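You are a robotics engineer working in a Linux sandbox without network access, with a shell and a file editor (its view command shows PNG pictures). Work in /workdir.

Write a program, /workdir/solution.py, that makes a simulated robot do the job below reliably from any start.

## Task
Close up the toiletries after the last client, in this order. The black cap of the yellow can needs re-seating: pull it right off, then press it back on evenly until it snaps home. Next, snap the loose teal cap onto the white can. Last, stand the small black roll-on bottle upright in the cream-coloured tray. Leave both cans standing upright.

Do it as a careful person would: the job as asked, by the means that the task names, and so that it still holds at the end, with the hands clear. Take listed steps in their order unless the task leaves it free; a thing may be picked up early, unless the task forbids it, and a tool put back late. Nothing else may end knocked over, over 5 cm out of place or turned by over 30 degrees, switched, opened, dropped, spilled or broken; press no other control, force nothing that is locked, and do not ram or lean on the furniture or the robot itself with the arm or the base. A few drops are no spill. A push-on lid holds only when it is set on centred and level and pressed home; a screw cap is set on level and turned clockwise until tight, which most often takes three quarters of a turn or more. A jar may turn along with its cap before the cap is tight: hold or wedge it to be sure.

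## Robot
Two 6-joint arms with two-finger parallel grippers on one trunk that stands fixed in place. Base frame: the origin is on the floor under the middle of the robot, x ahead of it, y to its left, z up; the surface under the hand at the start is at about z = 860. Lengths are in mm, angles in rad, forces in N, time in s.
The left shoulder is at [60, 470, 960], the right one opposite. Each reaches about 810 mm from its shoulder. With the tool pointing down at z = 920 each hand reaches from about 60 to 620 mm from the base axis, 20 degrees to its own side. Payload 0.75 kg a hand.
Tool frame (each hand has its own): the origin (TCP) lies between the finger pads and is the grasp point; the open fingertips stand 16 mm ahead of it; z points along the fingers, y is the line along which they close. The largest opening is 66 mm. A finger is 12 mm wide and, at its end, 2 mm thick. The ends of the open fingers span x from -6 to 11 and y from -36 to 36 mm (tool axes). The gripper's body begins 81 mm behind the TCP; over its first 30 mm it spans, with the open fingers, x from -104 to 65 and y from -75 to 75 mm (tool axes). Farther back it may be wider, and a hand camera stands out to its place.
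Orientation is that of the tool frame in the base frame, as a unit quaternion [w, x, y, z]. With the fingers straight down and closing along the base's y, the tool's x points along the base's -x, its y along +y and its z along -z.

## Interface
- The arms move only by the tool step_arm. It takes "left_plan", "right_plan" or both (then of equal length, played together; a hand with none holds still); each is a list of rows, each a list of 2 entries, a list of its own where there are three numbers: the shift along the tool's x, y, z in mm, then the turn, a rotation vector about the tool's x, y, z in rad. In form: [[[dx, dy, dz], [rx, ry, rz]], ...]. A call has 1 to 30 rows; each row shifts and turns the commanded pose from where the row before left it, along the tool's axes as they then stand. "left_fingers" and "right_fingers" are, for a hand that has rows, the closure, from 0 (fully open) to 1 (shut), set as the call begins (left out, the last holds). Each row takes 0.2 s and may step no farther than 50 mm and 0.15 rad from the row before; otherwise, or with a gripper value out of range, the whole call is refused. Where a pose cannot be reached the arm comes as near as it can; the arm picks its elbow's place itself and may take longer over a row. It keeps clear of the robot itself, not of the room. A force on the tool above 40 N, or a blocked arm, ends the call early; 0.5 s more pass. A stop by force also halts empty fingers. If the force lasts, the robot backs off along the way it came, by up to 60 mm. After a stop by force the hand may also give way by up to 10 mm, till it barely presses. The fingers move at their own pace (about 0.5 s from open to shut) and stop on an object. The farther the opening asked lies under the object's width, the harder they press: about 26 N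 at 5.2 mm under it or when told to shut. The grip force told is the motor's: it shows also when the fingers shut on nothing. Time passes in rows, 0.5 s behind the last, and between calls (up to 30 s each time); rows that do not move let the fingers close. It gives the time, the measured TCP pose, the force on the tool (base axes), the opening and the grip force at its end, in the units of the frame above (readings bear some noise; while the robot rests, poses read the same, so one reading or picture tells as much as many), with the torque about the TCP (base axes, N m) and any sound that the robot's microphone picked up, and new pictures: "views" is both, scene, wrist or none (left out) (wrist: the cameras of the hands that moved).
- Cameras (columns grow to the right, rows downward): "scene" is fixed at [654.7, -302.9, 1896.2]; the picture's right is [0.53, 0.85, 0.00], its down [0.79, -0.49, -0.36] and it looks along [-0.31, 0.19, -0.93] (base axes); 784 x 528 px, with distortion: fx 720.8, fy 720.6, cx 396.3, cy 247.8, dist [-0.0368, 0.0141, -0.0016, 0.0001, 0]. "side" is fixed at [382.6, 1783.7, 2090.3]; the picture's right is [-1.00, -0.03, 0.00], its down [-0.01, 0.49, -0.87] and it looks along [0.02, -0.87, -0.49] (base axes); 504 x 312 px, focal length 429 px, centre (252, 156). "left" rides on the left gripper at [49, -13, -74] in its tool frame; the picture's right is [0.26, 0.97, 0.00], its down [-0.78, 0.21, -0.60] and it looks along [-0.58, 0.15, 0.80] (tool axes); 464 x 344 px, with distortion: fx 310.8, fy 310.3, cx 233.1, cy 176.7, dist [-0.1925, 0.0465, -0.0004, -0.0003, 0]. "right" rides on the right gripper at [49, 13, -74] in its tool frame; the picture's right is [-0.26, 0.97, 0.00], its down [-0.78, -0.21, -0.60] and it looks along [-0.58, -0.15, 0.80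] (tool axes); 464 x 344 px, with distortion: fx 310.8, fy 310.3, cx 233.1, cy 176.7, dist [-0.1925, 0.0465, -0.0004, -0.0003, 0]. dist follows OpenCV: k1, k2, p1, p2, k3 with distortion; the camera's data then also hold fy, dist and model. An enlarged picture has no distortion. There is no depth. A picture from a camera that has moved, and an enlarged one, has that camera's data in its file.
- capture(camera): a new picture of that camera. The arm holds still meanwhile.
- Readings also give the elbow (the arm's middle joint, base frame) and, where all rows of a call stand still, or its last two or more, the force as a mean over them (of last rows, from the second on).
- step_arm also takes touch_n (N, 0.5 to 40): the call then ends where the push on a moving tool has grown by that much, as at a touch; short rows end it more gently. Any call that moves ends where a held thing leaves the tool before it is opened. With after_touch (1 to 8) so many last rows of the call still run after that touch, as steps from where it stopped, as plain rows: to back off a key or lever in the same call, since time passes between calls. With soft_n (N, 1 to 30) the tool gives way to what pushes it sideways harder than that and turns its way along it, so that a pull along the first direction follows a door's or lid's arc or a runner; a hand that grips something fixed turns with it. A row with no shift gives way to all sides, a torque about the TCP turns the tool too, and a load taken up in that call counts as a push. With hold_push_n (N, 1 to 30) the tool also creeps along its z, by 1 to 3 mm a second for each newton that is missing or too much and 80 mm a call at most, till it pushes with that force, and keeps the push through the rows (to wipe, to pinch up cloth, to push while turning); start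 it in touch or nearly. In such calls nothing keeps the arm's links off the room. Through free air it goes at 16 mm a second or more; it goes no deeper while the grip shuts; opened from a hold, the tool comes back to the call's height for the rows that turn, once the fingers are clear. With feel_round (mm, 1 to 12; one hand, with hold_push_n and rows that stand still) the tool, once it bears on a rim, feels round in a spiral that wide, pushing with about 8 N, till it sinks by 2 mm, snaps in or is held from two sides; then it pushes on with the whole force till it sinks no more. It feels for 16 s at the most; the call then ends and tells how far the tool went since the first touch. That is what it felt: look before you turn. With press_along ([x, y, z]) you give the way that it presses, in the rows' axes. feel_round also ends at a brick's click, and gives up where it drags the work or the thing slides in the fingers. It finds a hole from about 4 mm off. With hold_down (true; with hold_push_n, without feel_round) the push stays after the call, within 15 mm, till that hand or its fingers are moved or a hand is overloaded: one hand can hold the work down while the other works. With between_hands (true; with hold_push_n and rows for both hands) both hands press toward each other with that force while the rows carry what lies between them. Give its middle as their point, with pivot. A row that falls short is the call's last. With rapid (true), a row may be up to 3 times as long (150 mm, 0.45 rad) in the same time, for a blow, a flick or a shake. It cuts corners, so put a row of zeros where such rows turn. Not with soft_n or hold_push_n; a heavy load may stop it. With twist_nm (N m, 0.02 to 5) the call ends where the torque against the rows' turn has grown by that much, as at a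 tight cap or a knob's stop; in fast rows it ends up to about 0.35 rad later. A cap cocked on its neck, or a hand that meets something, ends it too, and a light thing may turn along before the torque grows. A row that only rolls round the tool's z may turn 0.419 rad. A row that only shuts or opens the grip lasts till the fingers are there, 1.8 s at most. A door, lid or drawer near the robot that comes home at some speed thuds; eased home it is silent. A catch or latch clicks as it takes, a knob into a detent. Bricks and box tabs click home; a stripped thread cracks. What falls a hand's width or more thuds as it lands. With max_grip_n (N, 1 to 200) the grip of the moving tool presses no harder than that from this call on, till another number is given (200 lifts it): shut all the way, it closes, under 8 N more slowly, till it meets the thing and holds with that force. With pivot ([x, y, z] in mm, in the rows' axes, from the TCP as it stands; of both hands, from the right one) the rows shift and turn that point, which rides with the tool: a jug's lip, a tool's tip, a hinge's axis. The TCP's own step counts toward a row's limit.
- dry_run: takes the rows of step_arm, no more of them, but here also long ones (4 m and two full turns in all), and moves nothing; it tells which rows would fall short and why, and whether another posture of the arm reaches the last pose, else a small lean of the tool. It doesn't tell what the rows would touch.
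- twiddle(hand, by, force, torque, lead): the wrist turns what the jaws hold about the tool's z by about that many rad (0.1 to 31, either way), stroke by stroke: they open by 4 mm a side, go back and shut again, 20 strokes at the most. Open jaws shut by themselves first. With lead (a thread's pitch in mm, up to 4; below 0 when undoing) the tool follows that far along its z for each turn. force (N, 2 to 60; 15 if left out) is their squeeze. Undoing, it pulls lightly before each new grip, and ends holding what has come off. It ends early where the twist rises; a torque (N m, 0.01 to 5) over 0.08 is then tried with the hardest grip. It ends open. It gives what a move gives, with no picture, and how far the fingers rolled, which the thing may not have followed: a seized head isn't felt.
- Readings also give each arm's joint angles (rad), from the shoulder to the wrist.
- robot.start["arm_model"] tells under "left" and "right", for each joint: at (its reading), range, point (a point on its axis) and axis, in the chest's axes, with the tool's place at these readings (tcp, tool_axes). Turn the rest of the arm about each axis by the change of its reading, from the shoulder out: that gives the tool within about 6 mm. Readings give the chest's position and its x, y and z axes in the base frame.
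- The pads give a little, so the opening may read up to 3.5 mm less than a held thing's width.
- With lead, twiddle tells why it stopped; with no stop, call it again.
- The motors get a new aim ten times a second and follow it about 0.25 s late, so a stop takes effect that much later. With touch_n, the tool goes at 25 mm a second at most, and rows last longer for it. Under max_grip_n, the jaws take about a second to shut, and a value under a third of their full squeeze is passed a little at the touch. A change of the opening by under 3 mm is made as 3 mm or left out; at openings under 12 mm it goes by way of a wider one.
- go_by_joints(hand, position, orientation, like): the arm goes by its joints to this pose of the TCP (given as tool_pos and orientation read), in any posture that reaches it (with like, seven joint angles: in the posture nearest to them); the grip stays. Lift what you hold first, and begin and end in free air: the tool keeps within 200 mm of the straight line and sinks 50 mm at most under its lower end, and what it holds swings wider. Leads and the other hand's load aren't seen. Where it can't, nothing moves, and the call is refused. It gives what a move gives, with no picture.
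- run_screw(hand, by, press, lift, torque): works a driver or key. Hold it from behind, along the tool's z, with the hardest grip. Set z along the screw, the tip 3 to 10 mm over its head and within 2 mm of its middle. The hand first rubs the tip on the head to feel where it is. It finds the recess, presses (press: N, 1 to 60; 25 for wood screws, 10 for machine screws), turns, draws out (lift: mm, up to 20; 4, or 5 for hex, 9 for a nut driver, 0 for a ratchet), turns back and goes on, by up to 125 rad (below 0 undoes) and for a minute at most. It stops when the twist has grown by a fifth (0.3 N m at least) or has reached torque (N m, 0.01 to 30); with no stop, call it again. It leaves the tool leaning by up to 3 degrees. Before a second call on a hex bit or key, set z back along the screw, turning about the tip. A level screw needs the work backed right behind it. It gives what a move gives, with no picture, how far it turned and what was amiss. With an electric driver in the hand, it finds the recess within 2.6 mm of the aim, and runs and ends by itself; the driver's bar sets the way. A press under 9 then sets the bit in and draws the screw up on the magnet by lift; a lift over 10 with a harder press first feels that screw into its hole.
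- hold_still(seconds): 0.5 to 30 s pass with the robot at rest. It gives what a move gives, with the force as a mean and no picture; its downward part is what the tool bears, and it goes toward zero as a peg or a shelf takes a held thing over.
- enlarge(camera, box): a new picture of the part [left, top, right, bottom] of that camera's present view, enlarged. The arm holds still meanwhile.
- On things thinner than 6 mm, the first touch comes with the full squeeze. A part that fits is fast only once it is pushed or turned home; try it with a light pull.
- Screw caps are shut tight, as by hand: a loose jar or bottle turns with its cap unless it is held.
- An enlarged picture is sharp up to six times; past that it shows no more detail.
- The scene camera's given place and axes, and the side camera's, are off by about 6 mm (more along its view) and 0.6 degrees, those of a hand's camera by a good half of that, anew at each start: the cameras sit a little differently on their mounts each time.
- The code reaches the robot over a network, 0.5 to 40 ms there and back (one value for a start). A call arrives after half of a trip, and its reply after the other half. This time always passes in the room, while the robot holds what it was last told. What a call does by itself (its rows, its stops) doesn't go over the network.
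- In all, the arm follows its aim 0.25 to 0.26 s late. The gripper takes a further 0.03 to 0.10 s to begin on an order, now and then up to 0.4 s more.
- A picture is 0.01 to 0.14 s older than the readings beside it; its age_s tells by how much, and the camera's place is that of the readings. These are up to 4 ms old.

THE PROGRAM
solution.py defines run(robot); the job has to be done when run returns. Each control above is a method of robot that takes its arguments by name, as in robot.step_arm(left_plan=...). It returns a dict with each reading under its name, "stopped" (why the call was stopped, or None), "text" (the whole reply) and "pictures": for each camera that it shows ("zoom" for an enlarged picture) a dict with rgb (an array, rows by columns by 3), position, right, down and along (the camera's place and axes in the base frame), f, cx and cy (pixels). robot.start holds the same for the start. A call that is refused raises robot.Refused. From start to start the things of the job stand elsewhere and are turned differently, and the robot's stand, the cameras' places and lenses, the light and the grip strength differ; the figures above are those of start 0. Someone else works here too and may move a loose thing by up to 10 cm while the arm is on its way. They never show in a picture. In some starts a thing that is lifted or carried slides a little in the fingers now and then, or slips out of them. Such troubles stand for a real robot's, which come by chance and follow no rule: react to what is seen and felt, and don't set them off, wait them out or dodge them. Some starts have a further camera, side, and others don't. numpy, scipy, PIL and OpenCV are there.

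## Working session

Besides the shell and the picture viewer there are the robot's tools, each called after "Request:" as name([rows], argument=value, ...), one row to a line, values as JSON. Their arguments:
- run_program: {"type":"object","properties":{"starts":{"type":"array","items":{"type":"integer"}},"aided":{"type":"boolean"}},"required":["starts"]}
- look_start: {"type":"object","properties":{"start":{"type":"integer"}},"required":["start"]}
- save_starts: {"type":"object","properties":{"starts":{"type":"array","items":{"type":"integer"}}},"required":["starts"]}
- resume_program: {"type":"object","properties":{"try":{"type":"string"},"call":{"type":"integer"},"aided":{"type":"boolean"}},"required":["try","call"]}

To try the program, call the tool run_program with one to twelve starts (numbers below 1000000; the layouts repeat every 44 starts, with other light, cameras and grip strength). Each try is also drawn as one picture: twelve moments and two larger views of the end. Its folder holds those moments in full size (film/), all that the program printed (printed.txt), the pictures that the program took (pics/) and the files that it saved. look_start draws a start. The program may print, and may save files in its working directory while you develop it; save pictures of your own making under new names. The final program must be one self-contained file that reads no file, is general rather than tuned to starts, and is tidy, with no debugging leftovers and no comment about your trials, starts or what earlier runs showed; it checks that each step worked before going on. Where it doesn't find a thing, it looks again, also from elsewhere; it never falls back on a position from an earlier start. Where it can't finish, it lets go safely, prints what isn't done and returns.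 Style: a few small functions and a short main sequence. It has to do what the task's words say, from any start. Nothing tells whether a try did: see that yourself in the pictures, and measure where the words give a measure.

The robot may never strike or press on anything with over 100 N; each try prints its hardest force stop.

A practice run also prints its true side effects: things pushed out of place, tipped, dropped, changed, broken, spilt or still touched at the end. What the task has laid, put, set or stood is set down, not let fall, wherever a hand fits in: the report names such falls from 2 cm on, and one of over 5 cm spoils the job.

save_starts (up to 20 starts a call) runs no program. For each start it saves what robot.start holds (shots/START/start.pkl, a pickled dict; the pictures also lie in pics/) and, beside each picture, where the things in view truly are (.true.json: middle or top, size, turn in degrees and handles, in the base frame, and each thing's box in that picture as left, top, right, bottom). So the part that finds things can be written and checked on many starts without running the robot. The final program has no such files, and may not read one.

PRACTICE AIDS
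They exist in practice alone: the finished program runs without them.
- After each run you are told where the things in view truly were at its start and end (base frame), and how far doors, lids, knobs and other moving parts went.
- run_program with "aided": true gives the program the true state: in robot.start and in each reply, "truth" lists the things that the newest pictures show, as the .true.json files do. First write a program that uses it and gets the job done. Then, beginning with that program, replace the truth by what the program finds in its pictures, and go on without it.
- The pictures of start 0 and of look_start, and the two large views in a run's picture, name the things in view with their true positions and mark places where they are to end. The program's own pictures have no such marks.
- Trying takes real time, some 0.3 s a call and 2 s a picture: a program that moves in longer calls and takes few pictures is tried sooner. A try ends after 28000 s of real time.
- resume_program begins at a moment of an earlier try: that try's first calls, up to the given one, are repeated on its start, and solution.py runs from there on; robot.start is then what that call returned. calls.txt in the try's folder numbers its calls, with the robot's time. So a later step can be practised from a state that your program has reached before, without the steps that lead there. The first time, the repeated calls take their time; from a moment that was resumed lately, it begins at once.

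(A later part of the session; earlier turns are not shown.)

```bash
cd /workdir; dev/lg 016_start1 2 18; grep -B6 -A3 'passed its limit' runs/016_start0/out.txt | cut -c1-190 | head -12;  n=$(grep -n 'PLAN transfer (.*right' runs/016_start6/out.txt | head -1 | cut -d: -f1); tail -n +$n runs/016_start6/out.txt | grep -v jump | sed 's/  */ /g' | cut -c1-170 | head -50
```

```text
 2 jump t=3 r [298.9 -470 1149.1] q5=1.87 F=[-11 0 -13] w=66.0 e=[-0.2 0.6 -0.9]
 3 jump t=6 r [60.8 -218.4 1149.8] q5=1.85 F=[2 -11 -12] w=66.0 e=[0.8 1.6 -0.2]
 SURVEY yellow can* [565 -118] 0.64 | tray [352 -153] 0.60 | roll-on [363 -345] 0.54 | white can [414 141] 0.50 | teal cap [389 220] 0.67 |
 PLAN hold (20.3 ((left h120/y-39/p6 [0 20 0] -0.7 20) h24/y56/p42))
 5 jump t=26 l [496.9 -60.5 1142.3] q5=-0.28 F=[-9 14 2] w=66.0 e=[1.5 -0 -5.7]
 6 jump t=28 l [495.7 -60.4 1004.9] q5=-0.45 F=[1 -3 6] w=66.0 e=[0.3 0.1 -5.1]
 SEE d00 yellow can s=0.67 top=[567.8 -109.1 1033.1] d=[2.7 8.5 -1.2] tilt=[1.9 1.8]
 8 glide t=31 l [532.5 -80.7 984.5] q5=-0.36 F=[-13 15 5] w=66.0 e=[1.4 1.5 -6.3] r=0.7
 SEE d01 yellow can s=0.68 top=[566.6 -107.8 1032.9] d=[-1.2 1.2 -0.2] tilt=[2.3 1.7]
 10 glide t=33 l [554.3 -102.3 978.7] q5=-0.29 F=[-16 15 6] w=66.0 e=[-0.9 -0.5 -2] r=0.3
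 SEE d02 yellow can s=0.63 top=[566.7 -107.9 1034.1] d=[0.1 -0.1 1.2] tilt=[2.2 1.6]
 12 glide t=34 l [564.8 -108.3 978.1] q5=-0.26 F=[-15 13 8] w=66.0 e=[0.2 1.1 -1.8] r=0.3
 13 glide t=35 l [564.5 -110.2 979.7] q5=-0.24 F=[-15 11 9] w=66.0 e=[-0.1 -0.8 -0.2] r=0.3
 14 take.fingers t=36 l [565.1 -110.2 980] q5=-0.24 F=[-13 10 7] w=47.3
 SEE d03 yellow can s=0.60 top=[565.8 -108.3 1030.4] d=[-0.9 -0.4 -3.7] tilt=[1.7 1.7]
 16 glide t=38 l [565.8 -110.7 985.6] q5=-0.22 F=[5 -7 -15] w=47.3 e=[0.7 -0.5 -12.4] r=1.1
 TRUE Y(563,-110,z865,t1) Bc(564,-110,z1016,t1)
 SEE d04 yellow can s=0.56 top=[567.1 -108.9 1035.4] d=[-0.3 0.1 -0.7] tilt=[3 1]
 SEE d05 yellow can s=0.62 top=[567.1 -108.4 1040.6] d=[-0.3 0.7 4.5] tilt=[1.5 2.9]
 18 glide t=40 l [566.9 -111.5 992.9] q5=-0.21 F=[7 -8 -18] w=47.3 e=[1.1 -0.8 -10.7] r=0.7
 TRUE Y(564,-110,z871,t2) Bc(566,-111,z1022,t2)
 SEE d06 yellow can s=0.59 top=[568.6 -110.1 1044.5] d=[0 -0.4 -3.4] tilt=[2 2.1]
      SEE d04 yellow can s=0.48 top=[ 577.1  -99.8 1030. ] d=[-0.5  0.4 -4.1] tilt=[ 0.8 -0.3]
      SEE d05 yellow can s=0.56 top=[ 576.7  -99.5 1035.5] d=[-0.8  0.7  1.4] tilt=[ 2.  -0.3]
 17 _g.glide               t=39 l [ 577.7 -101.1  994.3] q5=-0.27 F=[  5. -10. -17.] w=47.1 e=[ 0.5 -0.6 -8. ] r=0.7
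      TRUE Y(577,-103,z875,t1) Bc(578,-104,z1026,t1)
      SEE d06 yellow can s=0.56 top=[ 577.2 -100.5 1041.6] d=[-0.3  0.1 -3.9] tilt=[ 2.9 -0.9]
      SEE d07 yellow can s=0.56 top=[ 578.1 -101.1 1048.4] d=[ 0.6 -0.5  2.8] tilt=[-0.3 -0.7]
 19 _g.glide               t=41 l [ 574.6 -100.4  993.1] q5=-0.26 F=[-10.  16.   7.] w=46.8 stops so far: 1, the hardest at 40 N stopped in row 2 (left hand): the force on the tool passed it
PRINT stopped in row 2 (left hand): the force on the tool passed its limit at 40 N (the readings are from after the stop); the commanded pose is now the measured one
 20 _g.glide               t=42 l [ 578.8 -100.1 1011.8] q5=-0.28 F=[ 10. -15. -21.] w=46.8 stops so far: 1, the hardest at 40 N e=[4.2 0.3 0.7] r=0.9
      TRUE Y(579,-102,z893,t1) Bc(578,-101,z1044,t1)
      SEE d08 yellow can s=0.43 top=[ 577.2  -98.1 1053.8] d=[-0.9  0.7 -5.3] tilt=[2.9 0.3]
 PLAN transfer (23.0 (right h38/y90/p80 h38/y55/p80))
 SEE d36 roll-on s=0.66 top=[ 484.4 -293.3 922.4] d=[-7.8 19. -0.6] tilt=[-0.1 -3.4]
100 _g.glide t=125 r [ 485.5 -337. 906.1] q5=1.12 F=[ 2. -1. 6.] w=66.1 e=[ 1. -0.2 -3.3] r=0.1
 SEE d37 roll-on s=0.56 top=[ 484. -297.6 923.3] d=[-0.5 -4.3 0.9] tilt=[-0.1 -3.3]
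102 _g.glide t=126 r [ 483.6 -310.2 899.9] q5=1.10 F=[-16. -4. 1.] w=66.1 e=[-0.4 -2. -0.4] r=0.3
 SEE d38 roll-on s=0.50 top=[ 482.8 -302. 925.9] d=[-1.2 -4.4 2.7] tilt=[-0.2 -3.2]
104 _g.glide t=127 r [ 483.3 -300.4 900.1] q5=1.09 F=[-16. -6. 0.] w=66.1 e=[ 0.4 0.2 -0.9] r=0.3
105 take.fingers t=129 r [ 484. -299.2 900.8] q5=1.09 F=[-11. -5. 0.] w=39.1
 TRUE Ro(484,-300,z860,t0)
 SEE d39 roll-on s=0.37 top=[ 480.9 -306.4 926.1] d=[-1.9 -4.4 0.2] tilt=[-0.6 -3. ]
 SEE d40 roll-on s=0.63 top=[ 484.7 -298.3 923.4] d=[ 1.9 3.7 -2.6] tilt=[-0.4 -1.8]
107 _g.glide t=130 r [ 484.3 -298.8 917.7] q5=1.15 F=[ -2. -0. -10.] w=39.1 e=[ 0.3 0.4 -1.1] r=0.4
 TRUE Ro(484,-299,z877,t0)
 SEE d41 roll-on s=0.55 top=[ 484.8 -298.6 940.4] d=[-0.2 -0.8 0.2] tilt=[ 0. -0.5]
 SEE d42 roll-on s=0.59 top=[ 485.1 -297.9 940.2] d=[ 0. -0. -0.] tilt=[-0.4 -1.7]
109 _g.glide t=133 r [ 485. -298.3 971.2] q5=1.30 F=[ 1. 0. -0.] w=0.0 stopped in row 4 (right hand): the held thing left the tool; the commanded pose is now the measured
PRINT the roll-on slipped in the fingers
110 release.relax t=134 r [ 485.6 -298.3 971.6] q5=1.30 F=[ 6. 1. -5.] w=0.0
111 release.fingers t=136 r [ 485.8 -297.6 972.7] q5=1.30 F=[ 4. 1. -6.] w=65.7
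112 _g.glide t=137 r [ 485.2 -312.2 1050.5] q5=1.51 F=[-2. 0. -9.] w=65.7 e=[0. 1.7 9.7] r=1.5
 TRUE Ro(486,-300,z860,t0)
 SURVEY tray [ 476. -179.] 0.74 | roll-on [ 496. -312.] 0.57 | white can* [618. 163.] 0.55 | yellow can* [568. -14.] 0.47 |
 PLAN transfer (23.3 (right h38/y90/p80 h38/y55/p80))
 SEE d43 roll-on s=0.65 top=[ 487.6 -293.4 922.1] d=[-8. 18.3 -0.9] tilt=[-0.2 -3.1]
119 _g.glide t=153 r [ 488.2 -337. 905.2] q5=1.12 F=[ 3. -0. 6.] w=65.7 e=[ 0.5 -0. -3.9] r=0.2
 SEE d44 roll-on s=0.55 top=[ 487.3 -297.8 924.1] d=[-0.3 -4.4 2. ] tilt=[-0.1 -3.1]
121 _g.glide t=154 r [ 487.9 -309.6 900.8] q5=1.11 F=[-14. -4. -1.] w=65.7 e=[ 0.6 -1.2 -0.3] r=0.2
 SEE d45 roll-on s=0.47 top=[ 486.2 -302.5 923.9] d=[-1.1 -4.7 -0.2] tilt=[-0.1 -3.1]
PRINT the roll-on is not where it was
123 release.relax t=155 r [ 487.6 -309.4 901.1] q5=1.11 F=[-7. -2. -4.] w=65.7
124 release.fingers t=156 r [ 487.6 -309.4 901.3] q5=1.11 F=[-5. -2. -3.] w=65.7
125 _g.glide t=158 r [ 487.5 -324.1 969.6] q5=1.32 F=[-2. 0. -9.] w=65.7 e=[-0.2 1.3 0.2] r=0.5
 SURVEY tray [ 476. -179.] 0.74 | roll-on [ 496. -312.] 0.56 | white can* [618. 163.] 0.55 | yellow can* [568. -14.] 0.47 |
 PLAN transfer (23.3 (right h38/y90/p80 h38/y55/p80))
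 SEE d46 roll-on s=0.65 top=[ 487.2 -292.7 922.2] d=[-8.5 18.9 -0.8] tilt=[-0.3 -3.6]
132 _g.glide t=173 r [ 487.4 -336.8 906.7] q5=1.12 F=[4. 1. 6.] w=65.7 e=[ 0.1 -0.7 -2.5] r=0.2
 SEE d47 roll-on s=0.54 top=[ 487.1 -297.8 923.5] d=[-0.1 -5.1 1.3] tilt=[-0.3 -3.5]
134 _g.glide t=174 r [ 486.4 -308.5 899.1] q5=1.10 F=[-16. -5. -0.] w=65.7 e=[-0.9 -0.2 -1.4] r=0.4
 SEE d48 roll-on s=0.47 top=[ 486.6 -298.7 924.2] d=[-0.6 -0.9 0.7] tilt=[-0.3 -3.5]
PRINT the roll-on is not where it was
136 release.relax t=175 r [ 487.6 -308. 899.4] q5=1.09 F=[10. 2. 2.] w=65.7
137 release.fingers t=177 r [ 487.4 -308. 899.3] q5=1.09 F=[9. 2. 2.] w=65.7
138 _g.glide t=178 r [ 487.3 -324.2 965.9] q5=1.29 F=[-2. 0. -9.] w=65.7 e=[ 0.4 0.3 -1.4] r=0.6
 SURVEY tray [ 476. -179.] 0.74 | roll-on [ 496. -312.] 0.57 | white can* [618. 163.] 0.55 | yellow can* [568. -14.] 0.47 |
 PLAN transfer (23.3 (right h38/y90/p80 h38/y55/p80))
 SEE d49 roll-on s=0.66 top=[ 487.3 -292.7 922.3] d=[-8.4 18.9 -0.7] tilt=[-0.3 -3.6]
145 _g.glide t=194 r [ 488.1 -336.9 906.7] q5=1.12 F=[4. 1. 6.] w=65.7 e=[ 0.7 -0.7 -2.6] r=0.3
 SEE d50 roll-on s=0.55 top=[ 486.8 -297.5 923.4] d=[-0.5 -4.8 1.1] tilt=[-0.3 -3.5]
147 _g.glide t=196 r [ 486.1 -307.4 899. ] q5=1.10 F=[-15. -6. -0.] w=65.7 e=[-0.8 0.6 -1.4] r=0.3
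 SEE d51 roll-on s=0.50 top=[ 486.5 -299.4 924.7] d=[-0.3 -1.9 1.4] tilt=[-0.3 -3.5]
```

```bash
cd /workdir; wc -l dev/src/*; cat dev/build.sh; cat dev/src/a_geo.py dev/src/b_vis.py
```

```text
   45 dev/src/a_geo.py
  237 dev/src/b_vis.py
  218 dev/src/c_arm.py
  157 dev/src/d_plan.py
  305 dev/src/e_job.py
    8 dev/src/x1.py
   77 dev/src/z_dev.py
 1047 total
#!/bin/bash
cd /workdir/dev/src; cat a_geo.py b_vis.py c_arm.py d_plan.py e_job.py > ../../solution.py
if [ "$1" = dev ]; then cat z_dev.py >> ../../solution.py; fi
python3 -m py_compile ../../solution.py; rm -rf ../../__pycache__; wc -l ../../solution.py
"""Re-seat the yellow can's cap, cap the white can, stand the roll-on bottle in the tray.

Lengths are in mm. Things are found by matching their outlines and colours: roughly in the
scene camera, then closely in the camera of the hand that is about to touch them.
"""
from collections import namedtuple
from functools import cache
from itertools import product

import cv2
import numpy as np
from scipy.spatial.transform import Rotation

DEG = np.pi / 180
UP = np.array([0.0, 0.0, 1.0])
COUNTER = 860


# ---------------------------------------------------------------- geometry

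def unit(v):
    return v / np.maximum(np.linalg.norm(v, axis=-1, keepdims=True), 1e-9)


def turn(vector):
    return cv2.Rodrigues(np.array(vector, float))[0]


def turn_vector(R):
    return Rotation.from_matrix(R).as_rotvec()


def turn_between(a, b):
    normal = np.cross(a, b)
    return turn(unit(normal) * np.arctan2(np.linalg.norm(normal), a @ b))


def heading(yaw):
    return np.array([np.cos(yaw), np.sin(yaw), 0.0])


def aim(yaw, pitch):
    """Tool axes for fingers that point along yaw and dip by pitch, with the camera underneath."""
    return turn(UP * yaw) @ turn([0, np.pi / 2 + pitch, 0])


# ---------------------------------------------------------------- the things

# A colour is (mean, spread) of log brightness, red-green and yellow-blue, against the room's beige.
BLACK = (-1.5, -0.03, -0.15), (0.4, 0.2, 0.25)
YELLOW = (-0.45, 0.18, 0.6), (0.5, 0.15, 0.25)
WHITE = (-0.1, -0.03, -0.1), (0.5, 0.15, 0.22)
STEEL = (-0.64, 0.07, 0.07), (0.25, 0.1, 0.15)
TEAL = (-0.6, -0.55, -0.32), (0.5, 0.2, 0.2)
GREY = (-0.45, -0.09, -0.13), (0.35, 0.1, 0.15)
CREAM = (0.02, 0.03, 0.22), (0.3, 0.1, 0.15)

# A round thing, from its foot up: radius, height, colour of the band above, whether the ring shows.
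Thing = namedtuple('Thing', 'name rings')
SEAT = 151.8  # the height of a seated cap's rim on its can
DOME = ((25, 149.6, STEEL, True), (13.6, 164.1, None, False), (6.9, 164.1, WHITE, False), (6.9, 180, WHITE, False))


def cap_rings(colour, z=0):
    return (26, z, colour, True), (26, z + 39.7, colour, False), (20.9, z + 47.5, colour, False)


YELLOW_CAN = Thing('yellow can', ((25, 0, YELLOW, False), (25, 149.6, None, True)) + cap_rings(BLACK, SEAT))
YELLOW_OPEN = Thing('yellow can', ((25, 0, YELLOW, False),) + DOME)
WHITE_CAN = Thing('white can', ((25, 0, WHITE, False), (25, 149.6, None, True)) + cap_rings(TEAL, SEAT))
WHITE_OPEN = Thing('white can', ((25, 0, WHITE, False),) + DOME)
BLACK_CAP = Thing('black cap', cap_rings(BLACK))
TEAL_CAP = Thing('teal cap', cap_rings(TEAL))
ROLL_ON = Thing('roll-on', ((21, 0, None, False), (21, 59.3, BLACK, False), (12.4, 72, GREY, True),
                            (12.4, 88, GREY, False)))
TRAY = Thing('tray', ())

# Where a thing was seen, and how well. The axis of the tray is the direction of its short side.
Sight = namedtuple('Sight', 'score thing foot axis')
SURE = 0.48  # the score of a close look that can be trusted


def model(thing, foot, axis, eye, gap=2.5):
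    """What an eye sees of a thing: outline points, their tangents, and points by colour."""
    if thing is TRAY:
        return tray_model(foot, axis)
    height = (eye - foot) @ axis
    toward = eye - foot - height * axis
    far = max(np.linalg.norm(toward), 1e-6)
    frame = np.array([toward / far, np.cross(axis, toward / far), axis])
    rz = np.array([ring[:2] for ring in thing.rings], float)
    rz = np.vstack([[0, rz[0, 1]], rz, [0, rz[-1, 1]]])
    slope = unit(np.diff(rz, axis=0))

    def ring(r, z, phi):
        return np.stack(np.broadcast_arrays(r * np.cos(phi), r * np.sin(phi), z), -1).reshape(-1, 3)

    def facing(k, phi):
        return slope[k, 1] * (far * np.cos(phi) - rz[k, 0]) - slope[k, 0] * (height - rz[k, 1])

    def in_sight(points):
        ray = unit([far, 0, height] - points)
        probe = points[:, None] + ray[:, None] * np.geomspace(2, 120, 10)[:, None]
        radius = np.interp(probe[..., 2], rz[1:-1, 1] + 1e-6 * np.arange(len(rz) - 2), rz[1:-1, 0], 0, 0)
        return (np.hypot(probe[..., 0], probe[..., 1]) > radius - 0.3).all(1)

    points, tangents, patches = [], [], []
    for k, (r, z, colour, shows) in enumerate(thing.rings, 1):
        phi = np.linspace(-np.pi, np.pi, int(2 * np.pi * r / gap), endpoint=False)
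        below, above = facing(k - 1, phi) > 0, facing(k, phi) > 0
        phi = phi[(below | above) if shows else (below ^ above)]
        points.append(ring(r, z, phi))
        tangents.append(ring(1, 0, phi + np.pi / 2))
        cos = (r + slope[k, 0] * (height - z) / slope[k, 1]) / far if slope[k, 1] > 0.2 else 1
        for side in (np.arccos(cos), -np.arccos(cos)) if abs(cos) < 1 else ():
            band = np.linspace(rz[k], rz[k + 1], max(4, int(np.linalg.norm(rz[k + 1] - rz[k]) / gap)))[1:-1]
            points.append(ring(band[:, 0], band[:, 1], side))
            tangents.append(ring(slope[k, 0], slope[k, 1], np.full(len(band), side)))
        if colour:
            phi = np.linspace(-np.pi, np.pi, 12, endpoint=False)
            band = np.linspace(rz[k], rz[k + 1], 5)[1:-1]
            skin = ring(band[:, :1], band[:, 1:], phi[facing(k, phi) > 0.2 * np.hypot(far, height - z)])
            patches.append((colour, foot + skin[in_sight(skin)] @ frame))
    points, tangents = np.vstack(points), np.vstack(tangents)
    keep = in_sight(points) & (np.linalg.norm(np.cross(tangents, unit([far, 0, height] - points)), axis=1) > 0.25)
    return foot + points[keep] @ frame, tangents[keep] @ frame, patches


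def tray_model(foot, axis):
    """Both edges of the tray's rim, and its floor."""
    axes = np.array([axis, np.cross(UP, axis), UP])
    along = np.linspace(-0.85, 0.85, 9)[:, None]
    points, tangents = [], []
    for half, k, sign in product(((85, 100), (79, 94)), (0, 1), (1, -1)):
        points.append(UP * 45 + sign * half[k] * axes[k] + along * half[1 - k] * axes[1 - k])
        tangents.append(np.tile(axes[1 - k], (len(along), 1)))
    floor = np.array(list(product((-45, 0, 45), (-55, 0, 55), (4,)))) @ axes
    return foot + np.vstack(points), np.vstack(tangents), [(CREAM, foot + floor)]


# ---------------------------------------------------------------- seeing

class View:
    """A picture with its camera; free marks the pixels that the robot does not cover."""
    PAD = 250

    def __init__(self, picture, beige=None):
        self.picture = picture
        self.eye = np.array(picture['position'], float)
        self.axes = np.array([picture[k] for k in ('right', 'down', 'along')], float)
        light = np.log(cv2.GaussianBlur(picture['rgb'].astype(np.float32), (0, 0), 0.7) + 25)
        tone = light @ np.float32([[1 / 3, 1.5, 0.75], [1 / 3, -1.5, 0.75], [1 / 3, 0, -1.5]])
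        self.beige = np.median(tone[tone[..., 0] >= np.median(tone[..., 0])], axis=0) if beige is None else beige
        self.tone = tone - self.beige
        self.free = np.pad(np.ones(np.array(tone.shape[:2]) - 6, np.uint8), 3)
        self.maps = {}

    def project(self, points):
        c = self.picture
        d = (points - self.eye) @ self.axes.T
        xy = d[..., :2] / np.maximum(d[..., 2:], 1)
        k1, k2 = c.get('dist', (0, 0))[:2]
        r2 = np.minimum((xy ** 2).sum(-1, keepdims=True), 2)
        return xy * (1 + k1 * r2 + k2 * r2 ** 2) * [c['f'], c.get('fy', c['f'])] + [c['cx'], c['cy']]

    def outline(self, points, tangents):
        uv = self.project(points)
        return uv, unit(self.project(points + 0.1 * tangents) - uv)[:, ::-1] * [1, -1]

    def hide(self, points):
        hull = cv2.convexHull(self.project(points).clip(-3000, 3000).astype(np.int32))
        cv2.polylines(cv2.fillConvexPoly(self.free, hull, 0), [hull], True, 0, 4)
        self.maps = {}

    def shows(self, uv):
        u, v = np.moveaxis(np.rint(uv).astype(int), -1, 0)
        return self.free[v.clip(0, len(self.free) - 1), u.clip(0, self.free.shape[1] - 1)] > 0

    def sample(self, uv):
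        return cv2.remap(self.tone, uv.astype(np.float32), None, cv2.INTER_LINEAR, borderMode=cv2.BORDER_REPLICATE)

    def edge_map(self, direction):
        """How clearly each pixel is an edge that faces this way, counted in twelfths of a half turn."""
        if direction not in self.maps:
            gx, gy = (cv2.Sobel(self.tone, cv2.CV_32F, dx, 1 - dx) / 8 for dx in (1, 0))
            c, s = np.float32(heading(direction * np.pi / 12)[:2])
            step = (np.linalg.norm(gx * c + gy * s, axis=2) - 2 * np.linalg.norm(gy * c - gx * s, axis=2)).clip(0)
            self.maps[direction] = np.pad(cv2.GaussianBlur(step / (step + 0.03), (0, 0), 1.3) * self.free, self.PAD)
        return self.maps[direction]

    def colour_map(self, colour):
        if colour not in self.maps:
            misfit = (((self.tone - np.float32(colour[0])) / np.float32(colour[1])) ** 2).sum(2)
            self.maps[colour] = np.pad(np.exp(-misfit / 4) * self.free, self.PAD)
        return self.maps[colour]

    def sweep(self, points, tangents, patches, reach):
        """How well a model's edges and colours agree with the picture, for each shift of it in pixels."""
        def total(maps, uv):
            corner = np.rint(uv).astype(int) + self.PAD - reach
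            side = 2 * reach + 1
            return sum((m[v:v + side, u:u + side] for m, (u, v) in zip(maps, corner)
                        if 0 <= u <= m.shape[1] - side and 0 <= v <= m.shape[0] - side), np.zeros((side, side), 'f'))
        uv, normal = self.outline(points, tangents)
        bins = np.rint(np.arctan2(normal[:, 1], normal[:, 0]) / np.pi * 12).astype(int) % 12
        edges = total(map(self.edge_map, bins), uv) / len(uv)
        colours = sum(total([self.colour_map(c)] * len(p), self.project(p)) for c, p in patches)
        return edges, colours / max(1, sum(len(p) for _, p in patches))

    def steps(self, uv, normal, reach):
        """Offset and strength of the edges that cross each point's normal."""
        offset = np.arange(-reach - 1, reach + 1.01, 0.5)
        line = uv[:, None] + offset[:, None] * normal[:, None]
        tone = sum(self.sample(line + k * normal[:, None, ::-1] * [1, -1]) for k in (-1.5, 0, 1.5)) / 3
        step = np.linalg.norm(tone[:, 2:] - tone[:, :-2], axis=2)
        a, b, c = step[:, :-2], step[:, 1:-1], step[:, 2:]
        peak = (b > a) & (b >= c) & self.shows(line[:, 2:-2])
        return offset[2:-2] + 0.25 * (a - c) / np.minimum(a - 2 * b + c, -1e-9), peak * b / (b + 0.03)


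def slide(view, sight, span, ways, gap=4):
    """Shift a sight by up to span along two ways, to where the picture agrees best with it."""
    shape = model(sight.thing, sight.foot, sight.axis, view.eye, gap)
    middle = shape[0][np.linalg.norm(view.project(shape[0]) - view.project(view.eye + view.axes[2]), axis=1).argmin()]
    reach = min(int(span * view.picture['f'] / np.linalg.norm(middle - view.eye)) + 2, 110)
    edges, colours = view.sweep(*shape, reach)
    score = edges * (colours + 0.2)
    row, column = np.unravel_index(score.argmax(), score.shape)
    pixels = view.project(middle + ways) - view.project(middle)
    move = np.linalg.lstsq(pixels.T, [column - reach, row - reach], rcond=None)[0] @ ways
    return sight._replace(score=float(score[row, column]), foot=sight.foot + move)


def ranked(sights):
    return sorted(sights, key=lambda sight: -sight.score)


def scan(view, thing):
    """The likeliest places on the whole counter for a thing."""
    cells = [np.array([x, y, COUNTER], float) for x in range(260, 780, 100) for y in range(-650, 500, 100)]
    axes = [heading(yaw * DEG) for yaw in range(0, 180, 5)] if thing is TRAY else [UP]
    rough = [slide(view, Sight(0, thing, foot, axis), 70, np.eye(3)[:2])
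             for foot in cells if view.shows(view.project(foot)) for axis in axes]
    return ranked(slide(view, sight, 8, np.eye(3)[:2]) for sight in ranked(rough)[:20])


def refine(view, sight, sway):
    """Pull a sight onto the nearest edges; sway is about how far its axis may be off."""
    thing, foot, axis = sight[1:]
    tilts = np.linalg.svd(axis[None])[2][1:]
    prior = np.diag([15.0 ** -2] * 3 + [sway ** -2] * 2)
    for reach in (8, 6, 4, 3, 2, 2):
        points, tangents, _ = model(thing, foot, axis, view.eye)
        uv, normal = view.outline(points, tangents)
        seen = view.shows(uv)
        if seen.sum() < 15:
            return sight._replace(score=0)
        points, uv, normal = points[seen], uv[seen], normal[seen]
        offset, strength = view.steps(uv, normal, reach + 2)
        middle = foot + axis * ((points - foot) @ axis).mean()
        moves = [*np.eye(3), *(np.cross(tilt, points - middle) for tilt in tilts)]
        J = np.stack([((view.project(points + 1e-4 * m) - uv) * normal).sum(1) * 1e4 for m in moves], 1)
        change, undo = np.zeros(5), np.r_[0, 0, 0, tilts @ np.cross(axis, sight.axis)]
        for spread in reach / np.array([1.5, 2.2, 3]):
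            weight = strength ** 2 * np.exp(-0.5 * ((offset - (J @ change)[:, None]) / spread) ** 2) / 4
            pick = np.arange(len(uv)), weight.argmax(1)
            change = np.linalg.solve((J.T * weight[pick]) @ J + prior, J.T @ (weight * offset)[pick] + prior @ undo)
        R = turn(change[3:] @ tilts)
        foot, axis = middle + change[:3] + R @ (foot - middle), R @ axis
    agreement = strength[pick] * np.exp(-0.5 * (offset[pick] - J @ change) ** 2)
    return Sight(float(agreement.sum() / (len(uv) + 6)), thing, foot, axis)


def locate(view, sight, span, sway):
    """Find a thing in a close view, within span of where it is expected and about sway of its lean."""
    top = sight.thing.rings[-1][1] - 25
    centre = sight.foot + top * sight.axis
    ray = unit(centre - view.eye)
    axes = [turn(ray * roll) @ sight.axis for roll in np.arange(-5, 6) * 0.035 if abs(roll) <= 1.5 * sway]
    rough = [ranked(slide(view, sight._replace(foot=centre + ray * depth - top * axis, axis=axis), span, view.axes[:2], 2.5)
                    for axis in axes)[0] for depth in np.linspace(-span, span, 2 * int(span / 5) + 1)]
    return ranked(refine(view, guess, sway) for guess in rough)[0]
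```

```bash
cd /workdir; cat dev/src/c_arm.py dev/src/d_plan.py
```

```text
# ---------------------------------------------------------------- the arms

SHOULDER = {'left': np.array([60.0, 470, 960]), 'right': np.array([60.0, -470, 960])}
OTHER = {'left': 'right', 'right': 'left'}
UPPER_ARM, FOREARM, HAND = np.array([60.0, 0, 300]), 300.0, 199.3
SPAN = np.linalg.norm(UPPER_ARM) + FOREARM
LOW, HIGH = np.array([[-3.05, -1.81, 0.04, -3.05, -1.83, -3.05], [3.05, 1.22, 3.1, 3.05, 2.19, 3.05]])
STIFFNESS = np.array([60, 230, 230, 78, 45, 10]) * 1000.0  # N mm / rad
LAG = np.array([-3, -2, -2, -3, -2, -3]) / 1000  # rad that a rising joint trails its command
# The open hand as boxes (lowest and highest corner, tool axes), from the fingertips back to the wrist.
BOXES = np.array([[[-8, -38, 0], [11, 38, 16]], [[-16, -55, -22], [15, 55, 0]], [[-30, -75, -81], [16, 75, -22]],
                  [[30, -35, -81], [60, 35, -67]], [[-104, -75, -125], [65, 75, -81]], [[-45, -45, -230], [45, 45, -125]]])
# Edges of a finger that its camera sees, and a hull round the finger; y counts from the pad.
FINGER_EDGES = (((10.2, 0.3, 16.4), (-1.5, 0.3, 16.4), 6), ((-1.5, 0.3, 16.4), (-18.1, 4.9, -29.3), 30),
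                ((13.5, 16, -12.2), (8.3, 4.3, 14), 20))
FINGER_HULL = np.array([(11, -0.7, 17), (-2.5, -0.7, 17), (-26, 5.5, -48), (-10, 40, -35), (15, 22, -22), (9, 3, 17)])
STILL = [[0, 0, 0], [0, 0, 0]]


class Trouble(Exception):
    """Something did not go as it should."""


def mirror(hand):
    return np.array([-1, 1, 1, -1, 1, -1]) if hand == 'left' else np.ones(6)


def forward(hand, q):
    """The tool's pose at these joint angles."""
    q = q * mirror(hand)
    R = turn(UP * q[0]) @ turn([0, q[1], 0])
    elbow = SHOULDER[hand] + R @ UPPER_ARM
    R = R @ turn([0, q[2] - np.pi / 2, 0])
    wrist = elbow + FOREARM * R[:, 0]
    R = R @ turn([q[3], 0, 0]) @ turn([0, q[4], 0]) @ turn([q[5], 0, 0])
    return wrist + HAND * R[:, 0], R @ turn([0, np.pi / 2, 0])


def inverse(hand, pose, near=None):
    """Joint angles for a pose; out of reach, those of the stretched arm.

    The wrist is set nearest to near, or else by the tool's pitch alone, so that it never flips with a load.
    """
    wrist = pose[0] - HAND * pose[1][:, 2] - SHOULDER[hand]
    far, upper = np.clip(np.linalg.norm(wrist), 20, SPAN - 0.2), SPAN - FOREARM
    yaw, rise = np.arctan2(wrist[1], wrist[0]), np.arctan2(wrist[2], np.hypot(*wrist[:2]))
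    lean = np.arctan2(*UPPER_ARM[::-2]) - rise - np.arccos((upper ** 2 + far ** 2 - FOREARM ** 2) / (2 * upper * far))
    dip = np.arccos((FOREARM ** 2 + far ** 2 - upper ** 2) / (2 * FOREARM * far)) - rise
    M = aim(yaw, dip - np.pi / 2).T @ pose[1] @ turn([0, -np.pi / 2, 0])
    both = [mirror(hand) * [yaw, lean, dip - lean + np.pi / 2, np.arctan2(s * M[1, 0], -s * M[2, 0]),
                            s * np.arccos(np.clip(M[0, 0], -1, 1)), np.arctan2(s * M[0, 1], s * M[0, 2])] for s in (1, -1)]
    return both[int(pose[1][2, 2] > -0.4)] if near is None else min(both, key=lambda q: np.abs(q - near)[3:].sum())


def spare_reach(hand, pose):
    return SPAN - np.linalg.norm(pose[0] - HAND * pose[1][:, 2] - SHOULDER[hand])


def bearing(hand, point):
    return np.arctan2(*(point - SHOULDER[hand])[1::-1])


def between(start, goal, step=15, angle=0.08):
    """Poses along the straight way from start to goal, start left out."""
    shift, twist = goal[0] - start[0], turn_vector(start[1].T @ goal[1])
    count = int(max(np.linalg.norm(shift) / step, np.linalg.norm(twist) / angle)) + 1
    return [(start[0] + shift * t, start[1] @ turn(twist * t)) for t in np.arange(1, count + 1) / count]


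def moved(pose, shift):
    return pose[0] + shift, pose[1]


def raised(sight, height):
    return sight._replace(foot=sight.foot + height * sight.axis)


def to_tool(pose, sight):
    return sight._replace(foot=pose[1].T @ (sight.foot - pose[0]), axis=pose[1].T @ sight.axis)


def to_base(pose, sight):
    return sight._replace(foot=pose[0] + pose[1] @ sight.foot, axis=pose[1] @ sight.axis)


class Arm:
    """One arm. Its joints are soft and stick, so each command is set off by the lag that it will have."""

    def __init__(self, robot, hand):
        self.robot, self.hand, self.heard = robot, hand, set()
        self.read(robot.start)
        self.command, self.lag = self.pose, LAG
        self.load, self.aloft, self.engaged = None, False, False
        picture = robot.start['pictures'][hand]
        view = View(picture)
        self.beige, self.axes = view.beige, view.axes @ self.pose[1]
        self.eye = self.pose[1].T @ (view.eye - self.pose[0]) - self.finger_offset(view)

    def read(self, reply):
        w, x, y, z = reply[self.hand + '_orientation']
        self.pose = np.array(reply[self.hand + '_tool_pos']), Rotation.from_quat([x, y, z, w]).as_matrix()
        self.q = inverse(self.hand, self.pose, np.delete(reply[self.hand + '_joint angles'], 2))
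        self.width = reply[self.hand + '_gripper_width']
        self.heard |= {sound for sound in ('pop', 'snap') if sound in reply['text']}

    def on_finger(self, points, side):
        return self.pose[0] + (points + [0, self.width / 2, 0]) * [1, side, 1] @ self.pose[1].T

    def finger_offset(self, view):
        """How far the fingers lie from where the camera's given mount puts them, in tool axes."""
        points, tangents = [], []
        for side, (a, b, count) in product((1, -1), FINGER_EDGES):
            points.append(self.on_finger(np.linspace(a, b, count + 2)[1:-1], side))
            tangents.append(np.gradient(points[-1], axis=0) * side)
        uv, normal = view.outline(np.vstack(points), np.vstack(tangents))
        points, normal, offset = np.vstack(points)[view.shows(uv)], normal[view.shows(uv)], np.zeros(3)
        for span, width in ((10, 3), (1.5, 1)):
            trials = offset + span * np.mgrid[-1:1.01:0.1, -1:1.01:0.1, -1:1.01:0.2].reshape(3, -1).T
            uv = view.project(points + (trials @ self.pose[1].T)[:, None])
            contrast = view.sample(uv + width * normal) - view.sample(uv - width * normal)
            offset = trials[np.abs(np.tanh(contrast[..., 0]).mean(1)).argmax()]
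        return offset

    def look(self):
        p, R = self.pose
        picture = self.robot.capture(camera=self.hand)['pictures'][self.hand]
        right, down, along = self.axes @ R.T
        view = View(dict(picture, position=p + R @ self.eye, right=right, down=down, along=along), self.beige)
        hull = np.linspace(FINGER_HULL, np.roll(FINGER_HULL, -1, 0), 10).reshape(-1, 3)
        for side in (1, -1):
            view.hide(self.on_finger(hull, side))
        return view

    def band(self, q):
        """How far each joint's command must turn back before the joint follows."""
        radius = np.linalg.norm((forward(self.hand, q)[0] - SHOULDER[self.hand])[:2])
        return np.array([6, 0.075 * radius + 1, 16, 6, 12, 6]) / 1000

    def lag_at(self, q):
        """What the joints will trail by when they come to q; one that stays keeps what it has."""
        band, now = self.band(q), self.q - inverse(self.hand, self.command, self.q)
        return np.where(np.abs(q - self.q) > 0.0015, self.lag + band * (q < self.q), now.clip(self.lag, self.lag + band))

    def rows(self, poses):
        rows = []
        for goal in poses:
            for p, R in between(self.command, goal, 45, 0.14):
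                p0, R0 = self.command
                rows.append([(R0.T @ (p - p0)).tolist(), turn_vector(R0.T @ R).tolist()])
                self.command = p, R
        return rows

    def jump(self, pose):
        """Go by the joints, through free air."""
        q, self.lag = inverse(self.hand, pose), LAG
        q = np.clip(q - self.lag_at(q), LOW, HIGH)
        p, R = forward(self.hand, q)
        x, y, z, w = Rotation.from_matrix(R).as_quat().tolist()
        try:
            reply = self.robot.go_by_joints(hand=self.hand, position=p.tolist(), orientation=[w, x, y, z],
                                            like=np.insert(q, 2, 0).tolist())
        except self.robot.Refused:
            steps = int(np.abs(q - self.q).max() / 0.1) + 2
            return play({self: [forward(self.hand, q) for q in np.linspace(self.q, q, steps)[1:]]})
        self.command = p, R
        take_in(reply, [self])

    def glide(self, pose, step=15, free=True):
        """Go straight; in free air, learn from what is left over."""
        path, q = [], self.q
        for waypoint in between(self.pose, pose, max(step, np.linalg.norm(pose[0] - self.pose[0]) / 20)):
            q = inverse(self.hand, waypoint, q)
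            path.append(q)
        lag, moving = self.lag_at(q), np.abs(q - self.q) > 0.0015
        play({self: [forward(self.hand, np.clip(q - lag, LOW, HIGH)) for q in path]})
        if free:
            self.lag = np.clip(self.lag + 0.8 * moving * (self.q - q), -0.03, 0.03)

    def settle(self, pose, within=2.0):
        for _ in range(3):
            self.glide(pose)
            if np.linalg.norm(self.pose[0] - pose[0]) < within:
                break

    def straining(self, q, force):
        """The command under which the tool, stuck at q, bears on something with this force."""
        here = forward(self.hand, q)[0]
        J = np.array([forward(self.hand, q + dq)[0] - here for dq in 1e-5 * np.eye(6)]) * 1e5
        wind_up = J @ force / STIFFNESS
        lag = self.lag + self.band(q) * (1 - np.tanh(wind_up / 0.003)) / 2
        return forward(self.hand, np.clip(q + wind_up - lag, LOW, HIGH))

    def fingers(self, closure):
        take_in(self.robot.step_arm(**{self.hand + '_plan': [STILL] * 4, self.hand + '_fingers': closure}), [self])


def take_in(reply, arms):
    """Update arms from a reply; a stop or a lost load is trouble."""
    cut_short = reply['stopped'] or ('short by' in reply['text'] and 'a pose was out of reach')
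    for arm in arms:
        arm.read(reply)
        if cut_short:
            arm.command = arm.pose
        if arm.load and (arm.width < 2 * arm.load.thing.rings[0][0] - 12 or 'left the tool' in reply['text']):
            cut_short, arm.load = f'the {arm.load.thing.name} slipped in the fingers', None
    if cut_short:
        raise Trouble(cut_short)


def play(paths):
    """Command each arm through its poses, all in one call."""
    plans = {arm.hand + '_plan': arm.rows(poses) for arm, poses in paths.items()}
    count = max(map(len, plans.values()))
    plans = {name: rows + [STILL] * (count - len(rows)) for name, rows in plans.items()}
    for first in range(0, count, 30):
        take_in(next(iter(paths)).robot.step_arm(**{name: rows[first:first + 30] for name, rows in plans.items()}), paths)


# ---------------------------------------------------------------- planning

# The fingers hold a thing this high above its foot; they point along yaw and dip by pitch.
Grip = namedtuple('Grip', 'height yaw pitch')
ENOUGH = 30  # a margin beyond which more is no better


def choose(options, margins):
    """Of (cost, option) pairs the one whose least margin, less its cost, is greatest, with that value."""
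    best = -np.inf, None
    for cost, option in sorted(options, key=lambda pair: pair[0]):
        value = ENOUGH - cost
        if value <= best[0]:
            break
        for margin in margins(option):
            value = min(value, margin - cost)
            if value <= best[0]:
                break
        else:
            best = value, option
    return best


def surface(sight):
    if sight.thing is TRAY:
        return tray_model(sight.foot, sight.axis)[0]
    r, z = np.array([ring[:2] for ring in sight.thing.rings], float).T
    heights, phi = np.linspace(0, z[-1], int(z[-1] / 20) + 2)[:, None], np.arange(10) * np.pi / 5
    r = np.interp(heights, z, r)
    points = np.stack(np.broadcast_arrays(r * np.cos(phi), r * np.sin(phi), heights), -1).reshape(-1, 3)
    return sight.foot + points @ turn_between(UP, sight.axis).T


def room(pose, obstacles, load=None):
    """The least gap between a hand, with its load, and the obstacles or the counter."""
    local = (obstacles - pose[0]) @ pose[1]
    gap = np.linalg.norm(np.maximum(BOXES[:, :1] - local, local - BOXES[:, 1:]).clip(0), axis=2).min()
    if load:
        height = (local - load.foot) @ load.axis
        aside = np.linalg.norm(local - load.foot - height[:, None] * load.axis, axis=1) - load.thing.rings[0][0]
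        gap = min(gap, np.hypot(aside.clip(0), np.maximum(-height, height - load.thing.rings[-1][1]).clip(0)).min())
    return min(gap, pose[0][2] + (BOXES[3:] * pose[1][2]).min(1).sum(1).min() - COUNTER + 8)


def margins_along(hand, poses, obstacles, load=None):
    """How far these poses stay from the end of the reach, a straight wrist, the joints' stops and the obstacles."""
    for pose in poses:
        yield 1.5 * spare_reach(hand, pose)
        q = inverse(hand, pose)
        yield 100 * min(abs(q[4]), (q - LOW).min(), (HIGH - q).min())
        yield room(pose, obstacles, load)


def hold_pose(sight, grip):
    return sight.foot + grip.height * sight.axis, turn_between(UP, sight.axis) @ aim(grip.yaw, grip.pitch)


def place_pose(load, goal, yaw):
    """The pose, pointing along yaw, that puts a load's foot and axis where the goal's are."""
    R = aim(yaw, np.arctan2(-load.axis[2], -load.axis[0]))
    R = turn_between(R @ load.axis, goal.axis) @ R
    return goal.foot - R @ load.foot, R


def yaw_of(pose):
    return np.arctan2(-pose[1][0, 1], pose[1][1, 1])


def short_of(pose, back, up):
    return moved(pose, up * UP - back * heading(yaw_of(pose)))


def drawn_back(pose):
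    return moved(pose, -70 * pose[1][:, 2])


def way_in(hand, pose):
    """Where a hand stops to look on its way to a grip."""
    return [short_of(pose, back, up) for back, up in ((90, 30), (45, 12), (12, 2))]


def way_up(hand, pose):
    return [moved(pose, up * UP) for up in (35, 70)]


def way_off(hand, pose):
    return way_in(hand, pose) + way_up(hand, pose)


def way_on(hand, pose):
    """The way to seat a cap begins off to one side, where the cap does not hide the can."""
    R = aim(yaw_of(pose), 44 * DEG)
    return [(pose[0] + R @ [0, -110 if hand == 'left' else 110, -115], R), *way_off(hand, pose)]


def plan_grip(hand, sight, height, pitch, way, obstacles, beside=None):
    """The best way round for a hand at a thing; beside is the yaw of the other hand, if that is there too."""
    def margins(grip):
        if beside is not None:
            yield abs(grip.yaw - beside) / DEG - 60
        pose = hold_pose(sight, grip)
        yield from margins_along(hand, [pose, *way(hand, pose)], obstacles)
        yield room(drawn_back(pose), obstacles)
    return choose([(abs(swing) * (0.03 + 0.15 * np.cos(pitch)), Grip(height, bearing(hand, sight.foot) + swing * DEG, pitch))
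                   for swing in range(-90, 91, 10)], margins)


def plan_best(options, plan):
    """Of (cost, arguments) pairs the one for which plan gives the best (value, result)."""
    plan = cache(plan)
    value, arguments = choose(options, lambda arguments: [plan(*arguments)[0]])
    return value, plan(*arguments)[1]


def plan_transfer(cell, sight, goal, styles, way):
    """A hand and its grips to take a thing and to put it at a goal."""
    def plan(hand, height, pitch):
        first, pick = plan_grip(hand, sight, height, pitch, way_in, cell.obstacles(sight))
        second, place = plan_grip(hand, goal, height, pitch, way, cell.obstacles(sight, goal))
        return min(first, second) + 0.2 * (max(first, second) - ENOUGH), (cell.arms[hand], pick, place)
    return plan_best([(cost, (hand, height, pitch * DEG)) for hand in SHOULDER for cost, height, pitch in styles], plan)


def plan_hold(cell, can, plan_work):
    """How one hand takes a can to a spot where the other can work on it, and that one's plan."""
    obstacles = cell.obstacles(can)
    front = min(sight.foot[0] for sight in cell.seen.values()) + 20
    shifts = [(x, y, 0) for x in range(0, -260, -20) for y in range(-240, 241, 20) if x == 0 or can.foot[0] + x >= front]
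    take = cache(lambda hand, height, pitch: plan_grip(hand, can, height, pitch * DEG, way_in, obstacles))
    work = cache(lambda hand, shift, yaw: plan_work(OTHER[hand], can._replace(foot=can.foot + shift), yaw))

    def grip_at(hand, height, pitch, shift):
        grip = take(hand, height, pitch)[1]
        return grip._replace(yaw=grip.yaw + bearing(hand, can.foot + shift) - bearing(hand, can.foot))

    def margins(option):
        hand, height, pitch, shift, lift = option
        value, grip = take(hand, height, pitch)
        yield value + 8
        there = grip_at(*option[:4])
        yield work(hand, shift, round(there.yaw, 1))[0]
        start, end = hold_pose(can, grip), hold_pose(can._replace(foot=can.foot + shift), there)
        way = [end, *between(moved(start, lift * UP), moved(end, lift * UP), 25, 0.2)]
        yield from margins_along(hand, way, obstacles, to_tool(start, can))

    options = [(np.linalg.norm(shift) / 25 + 2 * any(shift) + abs(pitch - 12) / 6 + (height - 100) / 12 + lift / 10 - 2,
                (hand, height, pitch, shift, lift))
               for hand, height, pitch, shift, lift in product(SHOULDER, (100, 120), (0, 6, 12, 18), shifts, (20, 70))]
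    value, (hand, height, pitch, shift, lift) = choose(options, margins)
    there = grip_at(hand, height, pitch, shift)
    hold = Hold(cell.arms[hand], take(hand, height, pitch)[1], np.array(shift, float), there.yaw, lift)
    return value, (hold, work(hand, shift, round(there.yaw, 1))[1])


Hold = namedtuple('Hold', 'arm grip shift yaw lift')
```

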